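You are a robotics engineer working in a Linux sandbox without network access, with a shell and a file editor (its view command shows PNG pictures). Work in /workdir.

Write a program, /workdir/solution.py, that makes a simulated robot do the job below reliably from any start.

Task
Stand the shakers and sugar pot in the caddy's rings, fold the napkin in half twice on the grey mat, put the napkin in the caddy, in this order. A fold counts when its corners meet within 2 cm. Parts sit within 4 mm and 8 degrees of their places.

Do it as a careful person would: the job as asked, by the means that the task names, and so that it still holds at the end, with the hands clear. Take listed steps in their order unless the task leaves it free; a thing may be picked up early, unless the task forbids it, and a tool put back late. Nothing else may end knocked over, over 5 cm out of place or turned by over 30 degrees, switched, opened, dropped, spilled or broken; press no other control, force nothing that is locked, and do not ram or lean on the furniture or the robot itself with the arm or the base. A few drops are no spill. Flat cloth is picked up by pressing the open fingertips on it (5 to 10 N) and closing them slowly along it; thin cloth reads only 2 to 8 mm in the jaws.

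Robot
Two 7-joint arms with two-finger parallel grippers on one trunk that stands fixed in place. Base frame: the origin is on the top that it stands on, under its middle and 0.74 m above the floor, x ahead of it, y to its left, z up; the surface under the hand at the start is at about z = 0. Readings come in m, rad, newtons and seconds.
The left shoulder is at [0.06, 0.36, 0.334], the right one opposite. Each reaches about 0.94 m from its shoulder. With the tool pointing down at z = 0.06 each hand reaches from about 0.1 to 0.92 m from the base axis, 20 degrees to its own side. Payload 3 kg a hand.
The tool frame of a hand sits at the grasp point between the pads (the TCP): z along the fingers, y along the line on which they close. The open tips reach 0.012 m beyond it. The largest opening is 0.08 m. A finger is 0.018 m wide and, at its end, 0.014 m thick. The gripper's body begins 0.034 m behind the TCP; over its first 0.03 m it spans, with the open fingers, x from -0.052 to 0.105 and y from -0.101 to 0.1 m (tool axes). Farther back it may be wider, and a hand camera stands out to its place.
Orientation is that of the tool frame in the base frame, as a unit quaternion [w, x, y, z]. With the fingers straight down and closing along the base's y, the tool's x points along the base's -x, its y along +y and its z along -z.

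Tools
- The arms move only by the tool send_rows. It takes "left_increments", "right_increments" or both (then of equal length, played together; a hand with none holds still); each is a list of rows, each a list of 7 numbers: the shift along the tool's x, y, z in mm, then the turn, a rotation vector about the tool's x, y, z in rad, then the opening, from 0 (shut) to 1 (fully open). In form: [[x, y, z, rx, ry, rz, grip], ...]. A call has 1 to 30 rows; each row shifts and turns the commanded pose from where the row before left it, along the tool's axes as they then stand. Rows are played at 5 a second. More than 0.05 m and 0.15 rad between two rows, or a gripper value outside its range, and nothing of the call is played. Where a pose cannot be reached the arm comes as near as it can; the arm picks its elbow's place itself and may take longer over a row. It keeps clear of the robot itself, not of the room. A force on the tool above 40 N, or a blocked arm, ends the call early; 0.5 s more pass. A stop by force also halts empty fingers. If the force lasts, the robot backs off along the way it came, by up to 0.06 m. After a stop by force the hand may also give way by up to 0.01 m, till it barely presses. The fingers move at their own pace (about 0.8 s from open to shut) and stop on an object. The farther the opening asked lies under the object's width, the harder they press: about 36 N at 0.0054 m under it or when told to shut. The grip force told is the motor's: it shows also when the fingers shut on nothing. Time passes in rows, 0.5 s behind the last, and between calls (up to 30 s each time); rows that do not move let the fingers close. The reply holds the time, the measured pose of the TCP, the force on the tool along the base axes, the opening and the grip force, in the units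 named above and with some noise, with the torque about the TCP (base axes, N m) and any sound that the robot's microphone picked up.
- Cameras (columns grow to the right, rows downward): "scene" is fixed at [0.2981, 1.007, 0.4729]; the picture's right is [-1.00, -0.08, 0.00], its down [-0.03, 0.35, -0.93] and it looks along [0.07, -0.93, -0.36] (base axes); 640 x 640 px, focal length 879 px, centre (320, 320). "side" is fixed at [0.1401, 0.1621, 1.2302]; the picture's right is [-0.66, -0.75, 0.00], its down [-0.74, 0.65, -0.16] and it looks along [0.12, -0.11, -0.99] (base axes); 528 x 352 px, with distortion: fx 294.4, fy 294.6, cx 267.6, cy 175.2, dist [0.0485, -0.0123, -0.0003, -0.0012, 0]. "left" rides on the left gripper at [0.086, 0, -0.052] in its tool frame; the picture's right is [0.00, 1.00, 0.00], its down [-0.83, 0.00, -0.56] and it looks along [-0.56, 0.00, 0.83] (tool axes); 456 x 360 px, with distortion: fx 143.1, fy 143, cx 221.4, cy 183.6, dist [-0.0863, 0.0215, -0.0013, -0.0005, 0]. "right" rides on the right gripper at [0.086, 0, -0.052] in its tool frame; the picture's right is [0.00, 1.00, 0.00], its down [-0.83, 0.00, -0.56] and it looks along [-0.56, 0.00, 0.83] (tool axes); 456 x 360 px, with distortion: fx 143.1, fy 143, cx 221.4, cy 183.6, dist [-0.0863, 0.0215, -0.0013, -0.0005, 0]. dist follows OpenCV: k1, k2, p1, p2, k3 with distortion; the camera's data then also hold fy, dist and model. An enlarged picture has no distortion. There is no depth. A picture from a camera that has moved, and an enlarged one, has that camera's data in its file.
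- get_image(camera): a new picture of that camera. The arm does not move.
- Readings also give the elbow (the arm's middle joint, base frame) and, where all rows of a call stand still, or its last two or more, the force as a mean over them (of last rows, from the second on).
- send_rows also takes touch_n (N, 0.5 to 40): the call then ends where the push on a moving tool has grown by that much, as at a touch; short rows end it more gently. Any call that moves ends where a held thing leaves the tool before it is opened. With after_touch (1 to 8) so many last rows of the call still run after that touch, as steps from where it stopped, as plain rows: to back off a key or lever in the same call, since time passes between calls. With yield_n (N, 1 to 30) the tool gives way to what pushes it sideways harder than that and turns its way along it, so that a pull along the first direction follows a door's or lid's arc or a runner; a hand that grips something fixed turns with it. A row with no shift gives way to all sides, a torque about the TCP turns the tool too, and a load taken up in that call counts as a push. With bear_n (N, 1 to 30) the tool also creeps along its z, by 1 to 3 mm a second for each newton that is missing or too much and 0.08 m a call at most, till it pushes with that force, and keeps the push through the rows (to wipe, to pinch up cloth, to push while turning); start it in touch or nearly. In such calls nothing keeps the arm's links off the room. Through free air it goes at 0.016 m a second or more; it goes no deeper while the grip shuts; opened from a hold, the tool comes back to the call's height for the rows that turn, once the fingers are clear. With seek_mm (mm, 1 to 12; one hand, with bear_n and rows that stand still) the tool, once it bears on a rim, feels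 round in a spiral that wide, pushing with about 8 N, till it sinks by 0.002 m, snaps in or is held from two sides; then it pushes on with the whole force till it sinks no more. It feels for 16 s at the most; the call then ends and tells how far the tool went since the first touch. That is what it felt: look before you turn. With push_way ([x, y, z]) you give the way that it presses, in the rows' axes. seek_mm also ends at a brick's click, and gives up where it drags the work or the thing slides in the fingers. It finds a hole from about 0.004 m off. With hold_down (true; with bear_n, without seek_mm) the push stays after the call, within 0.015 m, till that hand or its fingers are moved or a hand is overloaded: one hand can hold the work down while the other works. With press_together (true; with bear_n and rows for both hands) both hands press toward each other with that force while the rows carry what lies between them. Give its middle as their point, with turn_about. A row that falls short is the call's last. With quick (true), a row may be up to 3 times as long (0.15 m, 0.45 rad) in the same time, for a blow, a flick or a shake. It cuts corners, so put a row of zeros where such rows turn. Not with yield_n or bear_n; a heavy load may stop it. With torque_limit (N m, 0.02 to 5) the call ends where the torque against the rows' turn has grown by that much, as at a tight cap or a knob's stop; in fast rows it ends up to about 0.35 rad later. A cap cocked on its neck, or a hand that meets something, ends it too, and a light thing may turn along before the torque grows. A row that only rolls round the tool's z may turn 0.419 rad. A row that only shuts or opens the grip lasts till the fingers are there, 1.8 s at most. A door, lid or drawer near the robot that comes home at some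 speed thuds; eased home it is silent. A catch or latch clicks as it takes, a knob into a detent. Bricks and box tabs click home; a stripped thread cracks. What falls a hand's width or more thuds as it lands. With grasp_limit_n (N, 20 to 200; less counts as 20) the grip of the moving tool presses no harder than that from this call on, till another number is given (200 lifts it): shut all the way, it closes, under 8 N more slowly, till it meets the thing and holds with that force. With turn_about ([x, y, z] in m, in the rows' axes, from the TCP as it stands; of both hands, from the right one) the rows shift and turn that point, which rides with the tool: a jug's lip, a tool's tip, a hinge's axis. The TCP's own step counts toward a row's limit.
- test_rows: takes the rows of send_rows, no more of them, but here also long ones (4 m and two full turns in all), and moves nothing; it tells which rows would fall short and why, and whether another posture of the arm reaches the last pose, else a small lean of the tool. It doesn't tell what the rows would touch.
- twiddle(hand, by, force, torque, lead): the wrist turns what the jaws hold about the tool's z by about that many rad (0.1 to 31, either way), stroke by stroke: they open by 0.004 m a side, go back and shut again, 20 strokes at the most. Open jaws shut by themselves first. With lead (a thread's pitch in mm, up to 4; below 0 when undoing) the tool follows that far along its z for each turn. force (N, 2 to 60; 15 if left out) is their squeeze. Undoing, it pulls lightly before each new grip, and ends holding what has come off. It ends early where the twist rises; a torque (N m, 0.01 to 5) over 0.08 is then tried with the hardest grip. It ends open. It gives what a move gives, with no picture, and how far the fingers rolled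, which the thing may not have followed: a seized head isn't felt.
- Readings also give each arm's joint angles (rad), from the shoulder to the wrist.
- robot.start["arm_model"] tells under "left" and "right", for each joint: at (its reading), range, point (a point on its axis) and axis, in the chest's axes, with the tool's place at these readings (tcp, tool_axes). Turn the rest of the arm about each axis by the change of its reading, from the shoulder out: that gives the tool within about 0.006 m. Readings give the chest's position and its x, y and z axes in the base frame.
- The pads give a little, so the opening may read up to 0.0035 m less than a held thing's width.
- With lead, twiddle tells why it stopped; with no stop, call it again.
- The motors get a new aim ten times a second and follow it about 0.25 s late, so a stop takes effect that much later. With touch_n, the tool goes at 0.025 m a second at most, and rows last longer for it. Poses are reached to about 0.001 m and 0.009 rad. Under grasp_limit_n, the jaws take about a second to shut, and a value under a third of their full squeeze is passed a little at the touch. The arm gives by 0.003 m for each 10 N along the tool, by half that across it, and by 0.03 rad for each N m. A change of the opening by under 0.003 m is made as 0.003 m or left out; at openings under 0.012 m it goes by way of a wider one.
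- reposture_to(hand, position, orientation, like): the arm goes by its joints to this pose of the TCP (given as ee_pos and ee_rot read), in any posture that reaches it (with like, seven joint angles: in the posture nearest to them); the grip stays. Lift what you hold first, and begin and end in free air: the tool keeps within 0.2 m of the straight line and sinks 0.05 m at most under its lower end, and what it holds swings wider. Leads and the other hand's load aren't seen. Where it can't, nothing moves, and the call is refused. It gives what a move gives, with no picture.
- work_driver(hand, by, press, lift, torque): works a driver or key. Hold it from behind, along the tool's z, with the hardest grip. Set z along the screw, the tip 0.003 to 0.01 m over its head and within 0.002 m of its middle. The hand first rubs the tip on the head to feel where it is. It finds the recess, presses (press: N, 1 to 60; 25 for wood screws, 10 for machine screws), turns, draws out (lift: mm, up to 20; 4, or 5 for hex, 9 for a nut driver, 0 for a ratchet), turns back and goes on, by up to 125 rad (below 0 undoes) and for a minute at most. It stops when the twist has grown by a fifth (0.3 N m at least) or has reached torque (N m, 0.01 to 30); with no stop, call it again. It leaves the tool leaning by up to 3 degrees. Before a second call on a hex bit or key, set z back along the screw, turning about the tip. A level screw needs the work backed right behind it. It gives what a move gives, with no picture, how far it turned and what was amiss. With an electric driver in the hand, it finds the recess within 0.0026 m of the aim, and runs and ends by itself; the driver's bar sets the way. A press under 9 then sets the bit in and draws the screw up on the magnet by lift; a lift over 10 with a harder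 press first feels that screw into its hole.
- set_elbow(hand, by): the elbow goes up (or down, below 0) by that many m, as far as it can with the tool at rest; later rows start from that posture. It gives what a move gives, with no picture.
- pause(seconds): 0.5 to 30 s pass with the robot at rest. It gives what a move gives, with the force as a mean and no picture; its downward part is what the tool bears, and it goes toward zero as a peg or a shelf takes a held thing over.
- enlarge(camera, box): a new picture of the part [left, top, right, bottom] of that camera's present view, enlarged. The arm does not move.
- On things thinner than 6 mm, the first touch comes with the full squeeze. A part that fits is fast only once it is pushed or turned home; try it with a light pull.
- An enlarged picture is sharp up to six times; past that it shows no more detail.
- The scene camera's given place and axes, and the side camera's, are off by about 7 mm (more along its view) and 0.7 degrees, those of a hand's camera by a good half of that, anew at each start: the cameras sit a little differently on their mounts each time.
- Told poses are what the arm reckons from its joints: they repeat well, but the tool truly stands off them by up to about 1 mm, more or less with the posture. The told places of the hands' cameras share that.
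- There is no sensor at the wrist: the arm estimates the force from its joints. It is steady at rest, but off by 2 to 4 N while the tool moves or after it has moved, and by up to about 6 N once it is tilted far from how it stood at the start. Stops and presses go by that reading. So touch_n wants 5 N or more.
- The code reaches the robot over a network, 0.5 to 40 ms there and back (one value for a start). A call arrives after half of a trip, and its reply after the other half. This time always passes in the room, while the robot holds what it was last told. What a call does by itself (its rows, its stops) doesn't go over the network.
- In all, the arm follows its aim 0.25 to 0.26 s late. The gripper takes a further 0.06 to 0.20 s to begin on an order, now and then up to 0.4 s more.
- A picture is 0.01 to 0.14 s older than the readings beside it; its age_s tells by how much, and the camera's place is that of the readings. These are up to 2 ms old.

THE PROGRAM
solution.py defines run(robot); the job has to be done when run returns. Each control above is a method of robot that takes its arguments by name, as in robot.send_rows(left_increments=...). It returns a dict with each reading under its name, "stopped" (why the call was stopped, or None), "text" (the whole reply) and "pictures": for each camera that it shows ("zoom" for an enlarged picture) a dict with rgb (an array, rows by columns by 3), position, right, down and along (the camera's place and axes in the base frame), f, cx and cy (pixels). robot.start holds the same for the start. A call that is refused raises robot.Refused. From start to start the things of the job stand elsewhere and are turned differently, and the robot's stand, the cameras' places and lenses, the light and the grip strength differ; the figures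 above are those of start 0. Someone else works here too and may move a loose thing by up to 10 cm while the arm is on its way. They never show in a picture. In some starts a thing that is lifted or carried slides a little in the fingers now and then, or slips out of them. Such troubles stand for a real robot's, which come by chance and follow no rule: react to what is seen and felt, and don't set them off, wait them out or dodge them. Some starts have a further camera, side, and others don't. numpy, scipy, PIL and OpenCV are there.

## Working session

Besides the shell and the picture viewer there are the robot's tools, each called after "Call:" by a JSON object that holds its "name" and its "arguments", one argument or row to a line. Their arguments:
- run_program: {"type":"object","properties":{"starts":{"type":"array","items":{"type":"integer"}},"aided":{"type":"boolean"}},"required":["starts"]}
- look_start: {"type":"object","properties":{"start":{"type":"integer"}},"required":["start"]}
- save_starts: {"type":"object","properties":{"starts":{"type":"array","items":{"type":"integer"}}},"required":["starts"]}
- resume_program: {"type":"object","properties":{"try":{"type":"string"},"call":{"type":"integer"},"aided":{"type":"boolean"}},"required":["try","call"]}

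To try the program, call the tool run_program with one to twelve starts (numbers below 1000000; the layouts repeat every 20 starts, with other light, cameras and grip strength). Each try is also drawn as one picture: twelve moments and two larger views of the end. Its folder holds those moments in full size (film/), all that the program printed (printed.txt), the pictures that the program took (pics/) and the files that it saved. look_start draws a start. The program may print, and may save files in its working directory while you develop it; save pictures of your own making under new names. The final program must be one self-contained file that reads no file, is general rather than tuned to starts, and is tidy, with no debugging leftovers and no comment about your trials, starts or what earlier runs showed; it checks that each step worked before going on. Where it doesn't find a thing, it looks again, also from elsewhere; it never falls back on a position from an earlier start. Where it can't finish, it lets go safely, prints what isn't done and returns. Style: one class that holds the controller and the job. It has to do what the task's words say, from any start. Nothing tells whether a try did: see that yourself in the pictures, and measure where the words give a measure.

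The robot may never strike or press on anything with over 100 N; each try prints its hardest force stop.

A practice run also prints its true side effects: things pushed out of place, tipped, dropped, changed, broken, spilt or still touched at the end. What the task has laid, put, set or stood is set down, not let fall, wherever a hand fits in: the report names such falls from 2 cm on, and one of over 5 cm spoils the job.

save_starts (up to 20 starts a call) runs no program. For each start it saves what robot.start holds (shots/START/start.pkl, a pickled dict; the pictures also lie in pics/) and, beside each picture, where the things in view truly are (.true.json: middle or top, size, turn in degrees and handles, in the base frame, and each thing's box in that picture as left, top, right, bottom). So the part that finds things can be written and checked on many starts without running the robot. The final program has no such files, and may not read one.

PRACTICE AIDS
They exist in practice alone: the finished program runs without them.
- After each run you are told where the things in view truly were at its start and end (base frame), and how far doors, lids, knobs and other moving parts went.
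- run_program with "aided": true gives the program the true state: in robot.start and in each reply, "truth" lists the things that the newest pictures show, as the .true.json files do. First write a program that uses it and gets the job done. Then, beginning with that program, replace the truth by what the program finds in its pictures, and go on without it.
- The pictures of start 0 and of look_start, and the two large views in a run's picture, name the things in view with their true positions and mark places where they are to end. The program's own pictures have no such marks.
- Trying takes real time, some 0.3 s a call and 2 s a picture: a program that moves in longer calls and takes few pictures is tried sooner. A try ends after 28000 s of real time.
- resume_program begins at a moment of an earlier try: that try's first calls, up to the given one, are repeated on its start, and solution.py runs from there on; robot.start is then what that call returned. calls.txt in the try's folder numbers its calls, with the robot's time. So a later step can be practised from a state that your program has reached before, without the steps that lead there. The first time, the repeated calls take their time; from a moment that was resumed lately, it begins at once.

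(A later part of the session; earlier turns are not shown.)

View /workdir/v/m.png

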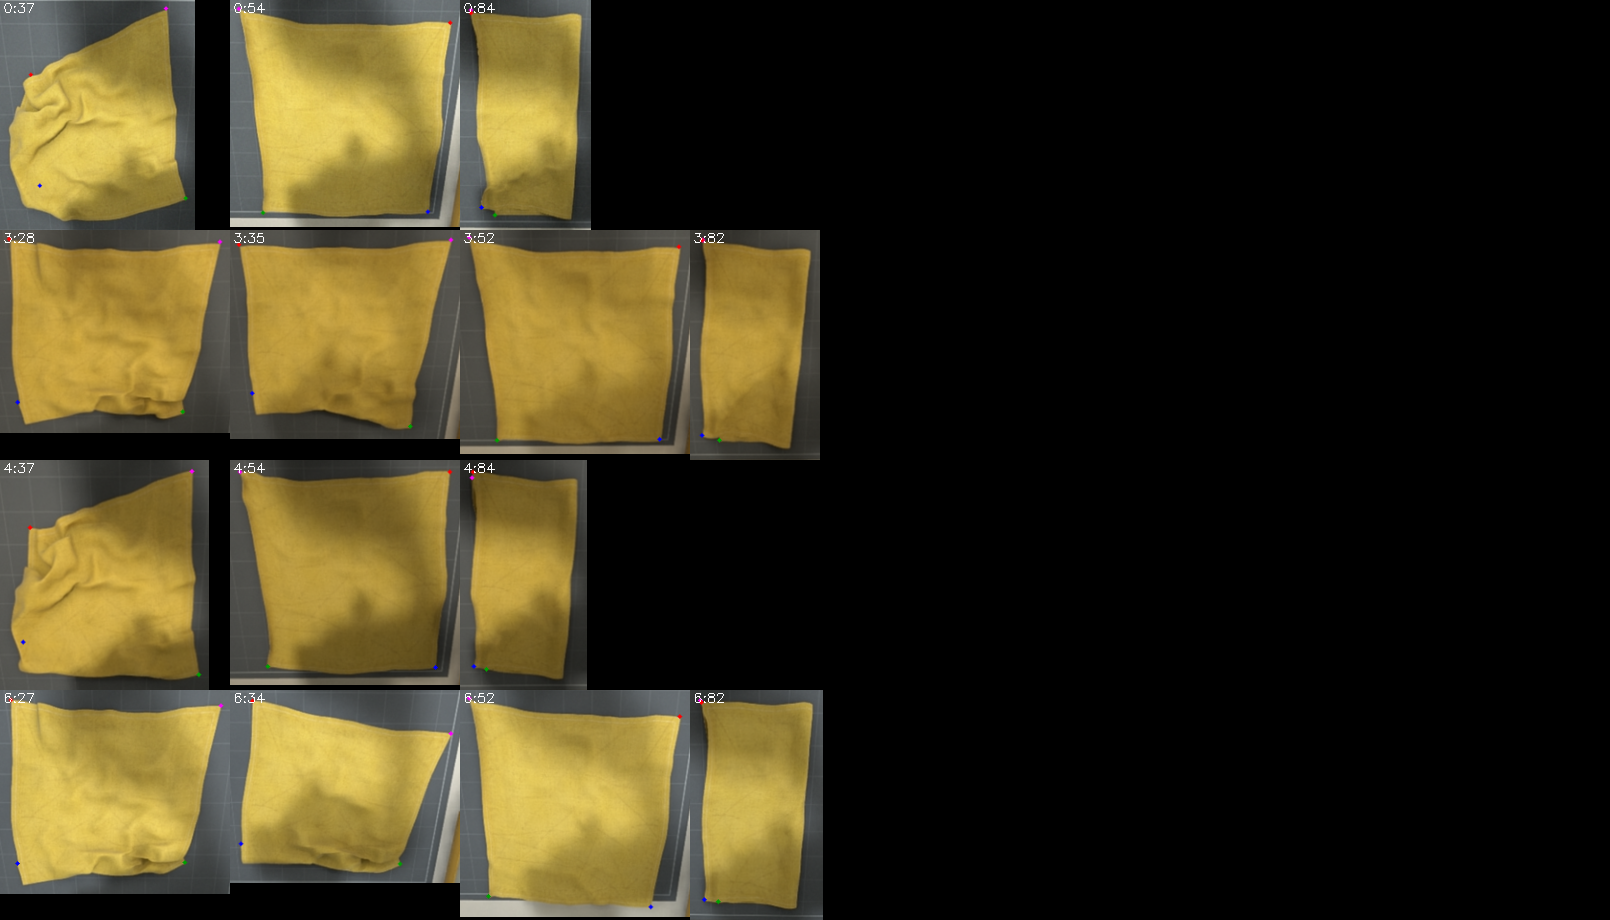

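```bash
cd /workdir; ls; wc -l src/*.py dev.py e.py; cat mk.sh; cat e.py
```

```text
base.py
dev.py
e.py
f1.py
f2.py
f3.py
k4.py
k5.py
kin.py
kl.sh
ks.py
lg.sh
lib.py
mk.sh
mont.py
mounts018.pkl
nv.py
nv2.py
ortho.py
pics
pk.py
pv.py
runs
rv.py
s1.py
s2.py
s3.py
s4.py
s5.py
s6.py
shots
solution.py
src
st.py
start0
sv.py
t.py
t_cal.py
v
   11 src/00_head.py
   39 src/05_const.py
   70 src/10_geom.py
  122 src/20_pics.py
  184 src/30_things.py
  157 src/40_napkin.py
   43 src/45_hand.py
  183 src/60_ctrl.py
  250 src/70_stand.py
  438 src/80_napkin.py
   79 dev.py
   11 e.py
 1587 total
cd /workdir; cat src/[0-8]*.py dev.py e.py > solution.py; python3 -c "import ast;ast.parse(open('solution.py').read())"; python3 -m pyflakes solution.py 2>/dev/null | grep -v "imported but\|redefinition" | head
PICS = True; LAST = 1
@guarded
def run(robot):
    global FOLD_MARGINS, DOUBLE_FLAP, DOUBLE_MARGINS, TRANSFER, BIAS1, BIAS2, PIN, SET_DOWN, LANDING, SPEED, SLIDE, DRAG_MARGIN
    job = begin(robot); k = [0, 2, 3, 4, 5, 6, 7, 8, 9, 10, 11, 12].index(layout(job))
    BIAS1 = {"left": (.008, -.005), "right": (.004, 0.0)}; BIAS2 = {"left": (.012, .001), "right": (.009, -.001)}
    FOLD_MARGINS = (.04, .04); PIN = .0015; DOUBLE_FLAP = .036; DOUBLE_MARGINS = (.012, .032)
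    LANDING = [(*x, 0.0) for x in ARC + ROLL]
    SPEED = .0045; SLIDE, DRAG_MARGIN = [(0, .06), (0, .085), (1, .025)][k % 3]
    TRANSFER = (.018, .022, .005, .08); SET_DOWN = (.01, .015, .002); print("VAR", SLIDE, DRAG_MARGIN)
    skip_things(job); job.serve_napkin()
```

```bash
cd /workdir; cat src/80_napkin.py
```

```text
    # ------------------------------------------------------------ handling cloth

    def on_mat(self, ahead, from_left):
        """The place on the mat that lies so far ahead of its middle and so far in from its left edge."""
        return in_frame(self.mat, (ahead, self.mat[4] / 2 - from_left))

    def lane(self, far, ahead):
        """A place for the napkin's middle line, far in from the mat's left edge and at least so far from the trunk."""
        return self.on_mat(max(0.02, ahead - self.mat[0]), far)

    def lane_end(self):
        """How far in from the mat's left edge both hands can go together."""
        return min(0.315, self.on_mat(0.0, 0.0)[1] - self.shoulder["right"][1] - 0.03)

    def cloth_in(self, view, z):
        return outline_of(view, hide_caddy(view, cloth_mask(view), self.caddy), z)

    def see_napkin(self):
        """The outline of the whole napkin, from above."""
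        self.park("left")
        centres = [self.on_mat(-0.1, -0.1), self.on_mat(0.02, 0.2), self.caddy[:2], self.on_mat(-0.05, -0.25),
                   self.on_mat(0.02, 0.38)]
        for centre in centres if self.napkin is None else [self.napkin] + centres:
            for half in (0.27, 0.33):
                stand = np.clip(centre, self.on_mat(-0.03, 0.33), [self.on_mat(0.1, 0.0)[0], self.caddy[1]])
                view = self.look_from_above("right", centre, half, stand - centre + [0.05, 0.0], top=0.02)
                z = LAYER * 2 ** self.folds
                outline = self.cloth_in(view, z)
                if outline is None or area_of(outline) < 0.08 * NAPKIN ** 2:
                    break
                pixels, centre = project(view, at(outline, z)), outline.mean(0)
                if pixels.min() > 3 and np.all(pixels.max(0) < np.array(view["rgb"].shape[1::-1]) - 4):
                    self.napkin = centre
                    trueK(self, "seen%d" % self.folds, False)
                    return outline
        raise RuntimeError("the napkin wasn't found")

    def edge_grip(self, hand, corner, way, backs, pitches=(0.0, 0.25, -0.2), margin=MARGIN):
        """A grip beside a corner, on the edge that leaves it anticlockwise (way 1) or clockwise (-1); None if none.

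        The back of the hand faces along that edge (back 1) or the other way (-1).
        """
        along, inward = turned(corner.inward, -way * np.pi / 4), turned(corner.inward, way * np.pi / 4)
        for pitch in pitches:
            for back in backs:
                grip = Grip(corner.point + margin * along + FLAP * inward, inward, along,
                            pointing_down(heading(back * along), pitch), FLAP, margin, FLAP + RUN_UP)
                position, rotation, opening = astride(grip, z=0.004)
                points = position + rotation.apply(hand_points(opening))
                if (length(position[:2] - self.shoulder[hand][:2]) > 0.37 and self.reaches(hand, position, rotation)
                        and clearance(points, self.posts(None), self.fence()) > 0.003):
                    return grip
        return None

    def way_to(self, hand, grip):
        """Poses from where the hand is to above a grip; the turning is done a little short of it."""
        position, rotation, opening = astride(grip, z=0.07)
        return [(*pose, opening) for pose in self.route(hand, self.pose(hand), (position - [0.015, 0.0, 0.0], rotation),
                                                        CLEAR_HEIGHT)]

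    def can_pinch(self, grips):
        return self.feasible({hand: self.way_to(hand, grip) + [astride(grip), (at(grip.place, 0.18),)]
                              for hand, grip in grips.items()})

    def hover(self, grips):
        self.move({hand: self.way_to(hand, grip) for hand, grip in grips.items()})

    def aim(self, grips, layers):
        """Hover over grips and fit them to the napkin's edges as the hands see them from there."""
        self.hover(grips)
        aimed = {}
        for hand, grip in grips.items():
            view, z = self.look(hand, shifted(grip, -grip.flap / 2).place, 0.03 + max(grip.flap, grip.margin)), LAYER * (1 + layers) / 2
            side = edge_offset(view, shifted(grip, -0.008 * (grip.flap > 0.025), -grip.margin).place, -grip.along, z)
            inside = max(0.0, 0.012 - grip.margin - (side or 0.0))
            front = edge_offset(view, shifted(grip, -grip.flap, inside).place, -grip.inward, z)
            print("aim", hand, front, side)
            if front is None or (side is None and grip.margin < 0.04):
                raise RuntimeError("the napkin isn't where it was")
            outside = (view["eye"][:2] - grip.place) @ grip.along < 0
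            aimed[hand] = shifted(grip, -front, -(side or 0.0) * outside)
        trueK(self, "aimed", False); print("w aim", *[(shifted(g, -g.flap, -g.margin).place * 1000).round() for g in aimed.values()])
        return aimed

    def pinch(self, grips, layers=1):
        """Pick up the cloth from above some grips; a hand that misses it tries again farther in."""
        for hand in grips:
            self.bend_wrist(hand)
        for deeper in (0.0, 0.012):
            missing = {hand: shifted(grip, deeper)._replace(flap=grip.flap + deeper, gap=grip.gap + deeper)
                       for hand, grip in grips.items() if not self.holds_cloth(hand)}
            if missing:
                self.close_on(missing, layers)
                grips = {**grips, **missing}
        self.held = list(grips)
        self.check_hold()
        return grips

    def bend_wrist(self, hand):
        """Swing the elbow out if the wrist is nearly straight: like that the arm can't tell how hard it presses."""
        if abs(self.reading[hand + "_joint angles"][5]) < 0.3:
            self.reading = self.robot.set_elbow(hand=hand, by=-0.05)

    def close_on(self, grips, layers):
        """Press the open fingertips down and bring the outer one slowly to the inner one."""
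        down, left = [(1.0, z) for z in (0.04, 0.03, 0.02, 0.008, 0.003, 0.0, 0.0, 0.0)], 1.0
        rows = round(max(grip.gap for grip in grips.values()) / (0.0045 if layers < 4 else SPEED))
        for _ in range(3):
            closing = [(part, 0.0) for part in np.linspace(left, 0, 2 + int(rows * left))[1:]]
            if self.attempt(self.move, {hand: [astride(grip, layers, *station) for station in down + closing]
                                        for hand, grip in grips.items()}, grasp_limit_n=200):
                break
            down, left = [], min(1.0, max(self.width(hand) / grip.gap for hand, grip in grips.items()))
        print("press", [(self.position(hand)[2], self.reading[hand + "_ft_force"][2], self.reading[hand + "_joint angles"][5]) for hand in grips])
        self.opening.update(dict.fromkeys(grips, 0.0))
        self.attempt(self.move, {hand: [(self.position(hand) + z * UP,) for z in (0.006, 0.014)] for hand in grips})
        print("w pinch", [self.width(hand) for hand in grips]); print("tcp", [self.position(h).tolist() for h in HANDS])

    def holds_cloth(self, hand):
        return self.opening[hand] == 0 and self.width(hand) > 0.0006

    def check_hold(self):
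        if not all(self.holds_cloth(hand) for hand in self.held):
            raise RuntimeError("the napkin isn't in the fingers")

    def carry(self, grips, stations, step=0.015):
        """Take the hands through stations, each the arguments of a waypoint relative to their grips."""
        self.move({hand: [waypoint(grip, *station) for station in stations] for hand, grip in grips.items()}, step)
        self.check_hold()

    def drop_edge(self, grips, layers):
        """Set the held edge down at the grips, on top of some layers, let it go, smooth it and lift the hands."""
        floor = LAYER * layers
        self.carry(grips, ((0.0, floor + 0.007), (0.0, floor + 0.002)))
        both(self, "laid", grips) if PICS and layers == 2 else trueK(self, "laid")
        self.held = []
        self.carry(grips, [(0.005, floor + 0.002, 0.01), *[(0.011, floor + 0.003, 0.026)] * 2,
                           (0.011, floor + 0.035, 0.026)], 0.02)
        trueK(self, "free")
        self.smooth({hand: shifted(grip, grip.flap) for hand, grip in grips.items()}, layers)
        self.lift_hands(grips)
        trueK(self, "smoothed")
        for hand, grip in sorted(grips.items(), reverse=True):
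            if grip.margin > 0.03 and (layers < 4 or hand == 'right'):
                outward = unit(grip.inward - grip.along)
                yaw = yaw_of(grip.rotation) + wrap(heading(outward) - heading(grip.inward))
                corner = grip._replace(place=shifted(grip, grip.flap, -grip.margin).place, inward=outward,
                                       rotation=pointing_down(yaw))
                if hand == "left":
                    self.park("right")
                self.move({hand: [(at(waypoint(corner, -STROKE, 0.08)[0], 0.14), corner.rotation), waypoint(corner, -STROKE, 0.08)]})
                self.bend_wrist(hand)
                self.smooth({hand: corner}, layers)
                self.lift_hands([hand])

    def smooth(self, grips, layers):
        """Pin the cloth with one fingertip, a stroke short of the grips, and stroke it out to them with the other."""
        down = [(-STROKE, LAYER * layers + z, 0.0) for z in (0.035, 0.035, 0.02, 0.008, 0.003)]
        stroke = [(opening / 2 - STROKE, SQUASHED * layers + 0.001 - PIN / 2, opening, 0.004 + PIN)
                  for opening in (0.0, *np.linspace(0.0, FULL_OPENING, 12), FULL_OPENING)]
        self.attempt(self.carry, grips, down + stroke, 0.02)
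        print("w pin", [(self.position(hand)[2], self.reading[hand + "_ft_force"][2], self.reading[hand + "_joint angles"][5]) for hand in grips])

    def lay_edge(self, grips, layers, allowance):
        """Bring the held edge down on the free one in an arc, and leave it there."""
        print("w at", *[(shifted(g, g.flap, -g.margin).place * 1000).round() for g in grips.values()])
        grips = {hand: shifted(grip, *allowance[hand]) for hand, grip in grips.items()}
        ways = {hand: LANDING if hand == "right" and layers == 2 else [(*x, 0.0) for x in ARC + ROLL] for hand in grips}
        self.move({hand: [waypoint(grip, -short, LAYER * layers + z, 0.0, tilt) for short, z, tilt in ways[hand]]
                   for hand, grip in grips.items()}, 0.015)
        self.check_hold()
        self.drop_edge(grips, layers)

    def lift_hands(self, hands):
        """Lift hands from the cloth; the left one backs out from under the right arm as it rises."""
        ways = {"left": ((0.0, 0.0, 0.035), (0.0, 0.02, 0.06), (0.0, 0.13, 0.17)),
                "right": ((0.0, 0.0, 0.035), (0.0, 0.0, 0.08), (-0.02, 0.0, 0.2))}
        self.move({hand: [(at(self.position(hand)[:2] + (x, y), max(z, self.position(hand)[2])),)
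                          for x, y, z in ways[hand]] for hand in hands})

    # ------------------------------------------------------------ spreading the napkin

    def novelty(self, point):
        return -0.35 * sum(length(point - place) < 0.04 for place in self.tried)

    def drag_onto_mat(self, corners):
        """Pull the napkin by one corner across the mat."""
        goal = self.on_mat(0.12, 0.4)
        for corner in sorted(corners, key=lambda c: c.inward @ unit(goal - c.point) - c.merit - self.novelty(c.point)):
            for hand, way in ((hand, way) for hand in HANDS[::-1] for way in (1, -1)):
                grip = self.edge_grip(hand, corner, way, (1, -1), margin=DRAG_MARGIN) if way < 0 or self.napkin[1] < 0 else None
                if grip:
                    end = goal - [DRAG_MARGIN - 0.02, 0.0] if hand == "right" else self.on_mat(0.0, 0.24)
                    self.tried.append(corner.point)
                    self.park(OTHER[hand])
                    self.hover({hand: grip})
                    if SLIDE:
                        grip = shifted(grip, -0.015)
                        self.bend_wrist(hand)
                        self.move({hand: [waypoint(grip, 0.0, z) for z in (0.06, 0.06, 0.04, 0.02, 0.008, 0.003, 0.0005, 0.0005)]})
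                        self.move({hand: [waypoint(grip._replace(place=end), 0.0, 0.0005)]}, 0.02)
                        self.napkin, self.tried = end - 0.2 * unit(end - grip.place), []
                        return self.lift_hands([hand])
                    grip = self.pinch({hand: grip})[hand]
                    onward = unit(end - grip.place)
                    yaw = yaw_of(grip.rotation) + wrap(2 * (heading(onward) - heading(grip.inward))) / 2
                    if not self.reaches(hand, at(end, 0.02), pointing_down(yaw)):
                        yaw = yaw_of(grip.rotation)
                    self.move({hand: [(at(grip.place + 0.03 * onward, 0.06),),
                                      (at(end - 0.03 * onward, 0.05), pointing_down(yaw))]}, 0.03)
                    self.napkin, self.tried = end - 0.2 * onward, []
                    self.drop_edge({hand: grip._replace(place=end, inward=onward, rotation=pointing_down(yaw))}, 1)
                    return
        raise RuntimeError("no corner of the napkin can be reached")

    def corner_pair(self, corners, rim, flat):
        """The two corners likeliest to be neighbours, and grips for both hands at them; None if there are none."""
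        pairs = []
        for first in corners:
            for second in corners:
                span = length(second.point - first.point)
                way = 1 if (second.index - first.index) % rim < rim / 2 else -1
                if 0.21 < span < NAPKIN + 0.035 and unit(second.point - first.point) @ unit([1.0, -1.0]) > -0.35:
                    near, far = FOLD_MARGINS if flat else (MARGIN, MARGIN)
                    apart = np.interp(span - near - far, (0.194, 0.254), (0.2, 0.0))
                    grips = {"left": self.edge_grip("left", first, way, (1,), (-apart, 0.0, 0.25), near),
                             "right": self.edge_grip("right", second, -way, (-1,), (apart, 0.25, -0.2), far)}
                    merit = sum(corner.merit + self.novelty(corner.point) * (not flat) for corner in (first, second))
                    if all(grips.values()):
                        pairs.append((merit + 3 * min(span, NAPKIN) + (second.point - first.point)[0] / span,
                                      [first.point, second.point], grips))
        pairs.sort(key=lambda pair: -pair[0])
        return next((pair[1:] for pair in pairs if self.can_pinch(pair[-1])), None)

    def stretch(self, grips):
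        """Press the shut fingertips on two corners and draw them apart, which opens pleats between them."""
        grips = {hand: shifted(grip, 0.012 - grip.flap, 0.008 - grip.margin) for hand, grip in grips.items()}
        slack = NAPKIN - 0.01 - length(grips["right"].place - grips["left"].place)
        pressed = SQUASHED - PRESS / 2
        self.hover(grips)
        self.move({hand: [waypoint(grip, 0.0, z) for z in (0.05, 0.05, 0.04, 0.02, 0.008, 0.003, pressed, pressed)]
                   + [waypoint(shifted(grip, -0.4 * part * slack, -part * share * slack), 0.0, pressed)
                      for part in np.linspace(0, 1, 9)]
                   for (hand, grip), share in zip(grips.items(), (0.3, 0.7))})
        print("w stretch", [(self.position(hand)[2], self.reading[hand + "_ft_force"][2]) for hand in grips])
        self.lift_hands(grips)

    def swing(self, stations, *arguments, **options):
        """Take both hands through stations: their middle, height, span from left to right hand, and lean apart."""
        def pose(side, middle, z, span, lean):
            if lean is None:
                return at(middle + side * span / 2, z), None
            pitch = lean * (side < 0) * np.interp(middle[1] - self.shoulder["right"][1], (0.07, 0.22), (0.8, 0.0))
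            pitch += side * np.interp(length(span), (0.21, 0.29), (0.22, 0.0))
            return (at(middle + side * span / 2, z),
                    leaning(pointing_down(heading(span), pitch), lean * (0.85 - 0.15 * side), -side * left_of(span)))

        self.move({hand: [pose(side, *station) for station in stations] for hand, side in zip(HANDS, (-1, 1))},
                  *arguments, **options)
        self.check_hold()

    def span(self):
        return (self.position("right") - self.position("left"))[:2]

    def as_held(self, grips):
        """Grips of a long edge, moved to where the upright hands now hold it."""
        along = unit(self.span())
        return {hand: grip._replace(place=self.position(hand)[:2], inward=-left_of(along), along=way * along,
                                    rotation=self.rotation(hand)) for (hand, grip), way in zip(grips.items(), (1, -1))}

    def hang(self, grips):
        """Lift the napkin by two pinched corners and pull it taut over the mat's left edge. Returns the hands' span."""
        across, start = direction(self.mat[2]), self.lane(0.02, 0.412)
        span, full = grips["right"].place - grips["left"].place, NAPKIN - sum(grip.margin for grip in grips.values())
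        middle, width = grips["left"].place + span / 2, min(length(span), full - 0.009) - 0.003
        aside = middle + [0.0, max(0.0, start[1] - 0.07 - grips["left"].place[1])]
        self.swing([(middle, 0.05, span, None), (aside, 0.17, span, 0.15),
                    ((aside + start) / 2, 0.28, width * unit(unit(span) + across), 0.4),
                    (start, 0.37, width * across, 0.4)], 0.035)
        for _ in range(2):
            if length(self.span()) < full - 0.008:
                self.swing([(start, 0.37, (full + 0.016) * across, None)], touch_n=5)
        print("w span", self.span(), [self.reading[hand + "_ft_force"] for hand in HANDS])
        return (length(self.span()) - 0.004) * across

    def lay_out(self, grips, span):
        """Lay the hanging napkin out over the mat from left to right, and let go."""
        end = self.lane_end() + 0.02
        self.swing([(self.lane(far, 0.44), z, span, lean) for far, z, lean in
                    ((0.0, 0.35, 0.35), (0.03, 0.315, 0.35), (0.11, 0.27, 0.35), (0.24, 0.12, 0.15),
                     (end - 0.025, 0.05, 0.0))], 0.03)
        self.napkin = self.lane(0.2, 0.44)
        grips = {hand: shifted(grip, 0.025) for hand, grip in self.as_held(grips).items()}
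        self.tried = [shifted(grip, grip.flap, -grip.margin).place for grip in grips.values()]
        self.drop_edge(grips, 1)

    # ------------------------------------------------------------ folding

    def corners_near(self, expected, reach, half):
        """The ends of the napkin's free edge, each as the hand on its side sees it; None for one that doesn't lie well."""
        along, found = unit(expected[1] - expected[0]), []
        for hand, place, side in zip(HANDS, expected, (-1, 1)):
            outline = self.cloth_in(self.look(hand, place, half), 0.007)
            corners = [corner for corner in ([] if outline is None else corners_of(outline))
                       if length(corner.point - place) < reach and corner.inward @ (left_of(along) - side * along) > 1.0]
            print("w free", hand, (place * 1000).round(), [((c.point * 1000).round(), round(c.merit, 2)) for c in corners])
            best = max(corners, key=lambda corner: corner.merit, default=None)
            found.append(best.point if best and best.merit > 0.2 else None)
        trueK(self, "mid", False)
        return found

    def fold_flat(self, grips):
        """Draw the flat napkin toward the mat's left edge by the held edge and lay that on the free one.

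        Returns False, with the edge still held, if the free corners don't lie well.
        """
        far, span = self.lane_end(), length(self.span()) * direction(self.mat[2])
        centre = 0.39 + (grips["left"].margin - grips["right"].margin) / 2
        self.swing([((self.position("left") + self.position("right"))[:2] / 2, 0.06, self.span(), None)]
                   + [(self.lane(far - back, centre), z, span, 0.0)
                      for back, z in ((0.27, 0.125), (0.305, 0.125), (0.26, 0.135), (0.205, 0.125))], 0.02)
        middle = self.lane(far - 0.075, centre) + (grips["right"].margin - grips["left"].margin) / 2 * unit(span)
        target = self.corners_near([middle + side * unit(span) * NAPKIN / 2 for side in (-1, 1)], 0.06, 0.11)
        if any(corner is None for corner in target) or length(target[1] - target[0]) < 0.92 * NAPKIN:
            return False
        self.napkin = np.mean(target, 0) + NAPKIN / 4 * left_of(unit(span))
        self.lay_edge(over_edge(self.as_held(grips), target), 2, BIAS1)
        self.folds = 1
        return True

    def fold_once(self, outline):
        """Bring the napkin a stage nearer to its first fold: onto the mat, spread out, or folded."""
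        corners = corners_of(outline)
        share = area_of(outline) / NAPKIN ** 2
        flat = is_flat(corners, share)
        print("open", round(share, 2), flat, [((c.point * 1000).round().astype(int).tolist(), round(c.merit, 2)) for c in corners])
        pair = self.corner_pair(corners, len(outline), flat) if share > 0.33 else None
        if pair is None:
            return self.drag_onto_mat(corners)
        points, grips = pair
        self.stretched = not self.stretched and share > 0.6 and length(points[1] - points[0]) < NAPKIN - 0.025
        if self.stretched:
            return self.stretch(grips)
        self.tried += points
        if flat and grips["left"].inward[1] < -0.8:
            keep(self)
            grips = self.pinch(self.aim(grips, 1))
            trueK(self, "held")
            if self.fold_flat(grips):
                return
        else:
            self.hover(grips)
            grips = self.pinch(grips)
        self.lay_out(grips, self.hang(grips))

    def far_edge(self, corners):
        """The far edge of the folded napkin. Its left end, a loop that stands high, is told from the other corners."""
        left = corners[1] + corners[3] - corners[0]
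        return np.array([left + (corners[2] - left) * [0.4, 1.0], corners[1]])

    def fold_again(self, corners):
        """Fold the far end of the halved napkin onto its near end, after drawing that away from the trunk."""
        grips = short_edge_grips(self.far_edge(corners), 1, DOUBLE_FLAP, DOUBLE_MARGINS, DOUBLE_FLAP + RUN_UP)
        grips = self.pinch(back_to_back(self.aim(grips, 2)), 2)
        trueK(self, "held")
        near, inward, place = corners[[3, 0]], grips["right"].inward, grips["right"].place
        top = place[0] - min(self.fence() - 0.11, 0.6)
        self.carry(grips, ((0.0, 0.02), (top, 0.19), (top + 0.02, 0.125), (top + 0.065, 0.115)))
        expected = near - ((near - place) @ inward - top - 0.2)[:, None] * inward
        outline = self.cloth_in(self.look("right", expected[1], 0.11), 0.005)
        corner = None if outline is None else corner_toward(outline, inward - grips["right"].along)
        trueK(self, "mid", False)
        if corner is None or length(corner - expected[1]) > 0.07:
            raise RuntimeError("the near end of the napkin doesn't lie well")
        shift = corner - shifted(grips["right"], grips["right"].flap, -grips["right"].margin).place
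        grips = {hand: grip._replace(place=grip.place + shift) for hand, grip in grips.items()}
        self.napkin = corner + NAPKIN / 4 * (grips["right"].along - inward)
        self.lay_edge(grips, 4, BIAS2)
        self.folds = 2

    def put_in_caddy(self, corners):
        """Lift the folded napkin by all its layers, near its open edge, and trail it into the tray."""
        flap, margin, press, gap = TRANSFER
        global PRESS
        PRESS = press
        grips = short_edge_grips(corners[[3, 0]], -1, flap, (0.024, margin), gap)
        grips = back_to_back(self.aim(grips, 4))
        self.pinch({hand: grip._replace(inward=-grip.inward, flap=0.15) for hand, grip in grips.items()}, 4)
        trueK(self, "held")
        self.carry(grips, ((0.0, 0.02), (0.015, 0.07), (0.03, 0.17)), 0.02)
        self.carry(self.tray_grips(), ((0.075, 0.17),), 0.025)
        keep(self)
        self.set_down(*SET_DOWN, gap)

    def tray_grips(self):
        half = length(self.span()) / 2
        return short_edge_grips([in_frame(self.caddy, (-0.022, side * half)) for side in (1, -1)], -1, 0.0, (0.0, 0.0), 0.0)

    def set_down(self, roll, back, press, wide):
        grips = self.tray_grips()
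        trueK(self, "air"); print('tcp', [self.position(h).tolist() for h in HANDS])
        floor = CADDY_FLOOR + 4 * SQUASHED
        self.carry(grips, [(ahead, floor + z, 0.0, tilt) for ahead, z, tilt in (
            (0.075, 0.085, 0.0), (0.03, 0.05, -0.006), (0.004 - roll, 0.026, -0.011), (-roll, 0.018, -0.011),
            (-0.4 * roll, 0.01, -0.007), (0.0, 0.005, 0.0), (0.0, 0.0, 0.0))], 0.01)
        trueK(self, "laid"); print('tcp', [self.position(h).tolist() for h in HANDS])
        self.held, self.napkin = [], self.caddy[:2]
        self.attempt(self.carry, grips, [(part * (wide / 2 - back), floor - press, part * wide) for part in (0, *np.linspace(0, 1, 16), 1)])
        trueK(self, "open"); print('tcp', [self.position(h).tolist() for h in HANDS]); print("w open", [self.reading[hand + "_ft_force"] for hand in HANDS])
        self.move({hand: [(self.position(hand) + z * UP,) for z in (0.01, 0.03, 0.08)] for hand in grips}, 0.02)
        self.lift_hands(grips)

    def in_caddy(self, outline):
        """Whether an outline is that of the folded napkin, lying within the tray's walls."""
        box = bounding_box(outline)
        reach = np.abs(turned(outline - self.caddy[:2], -self.caddy[2])).max()
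        print("tray", box, reach, area_of(outline) / NAPKIN ** 2)
        return reach < TRAY_HALF + 0.003 and area_of(outline) > max(0.14 * NAPKIN ** 2, 0.75 * box[3] * box[4])

    def serve_napkin(self):
        for _ in range(7):
            try:
                outline = self.see_napkin()
                if self.folds == LAST: return
                if self.folds == 2 and (self.in_caddy(outline) or self.napkin[1] > 0):
                    return
                if self.folds and not is_folded(outline, self.folds):
                    print("bad fold")
                if self.folds == 0:
                    self.fold_once(outline)
                else:
                    keep(self)
                    (self.fold_again, self.put_in_caddy)[self.folds - 1](quadrangle(outline))
            except RuntimeError as trouble:
                print(f"Trouble: {trouble}")
                raise
        raise RuntimeError("the napkin isn't folded and in the caddy")
```

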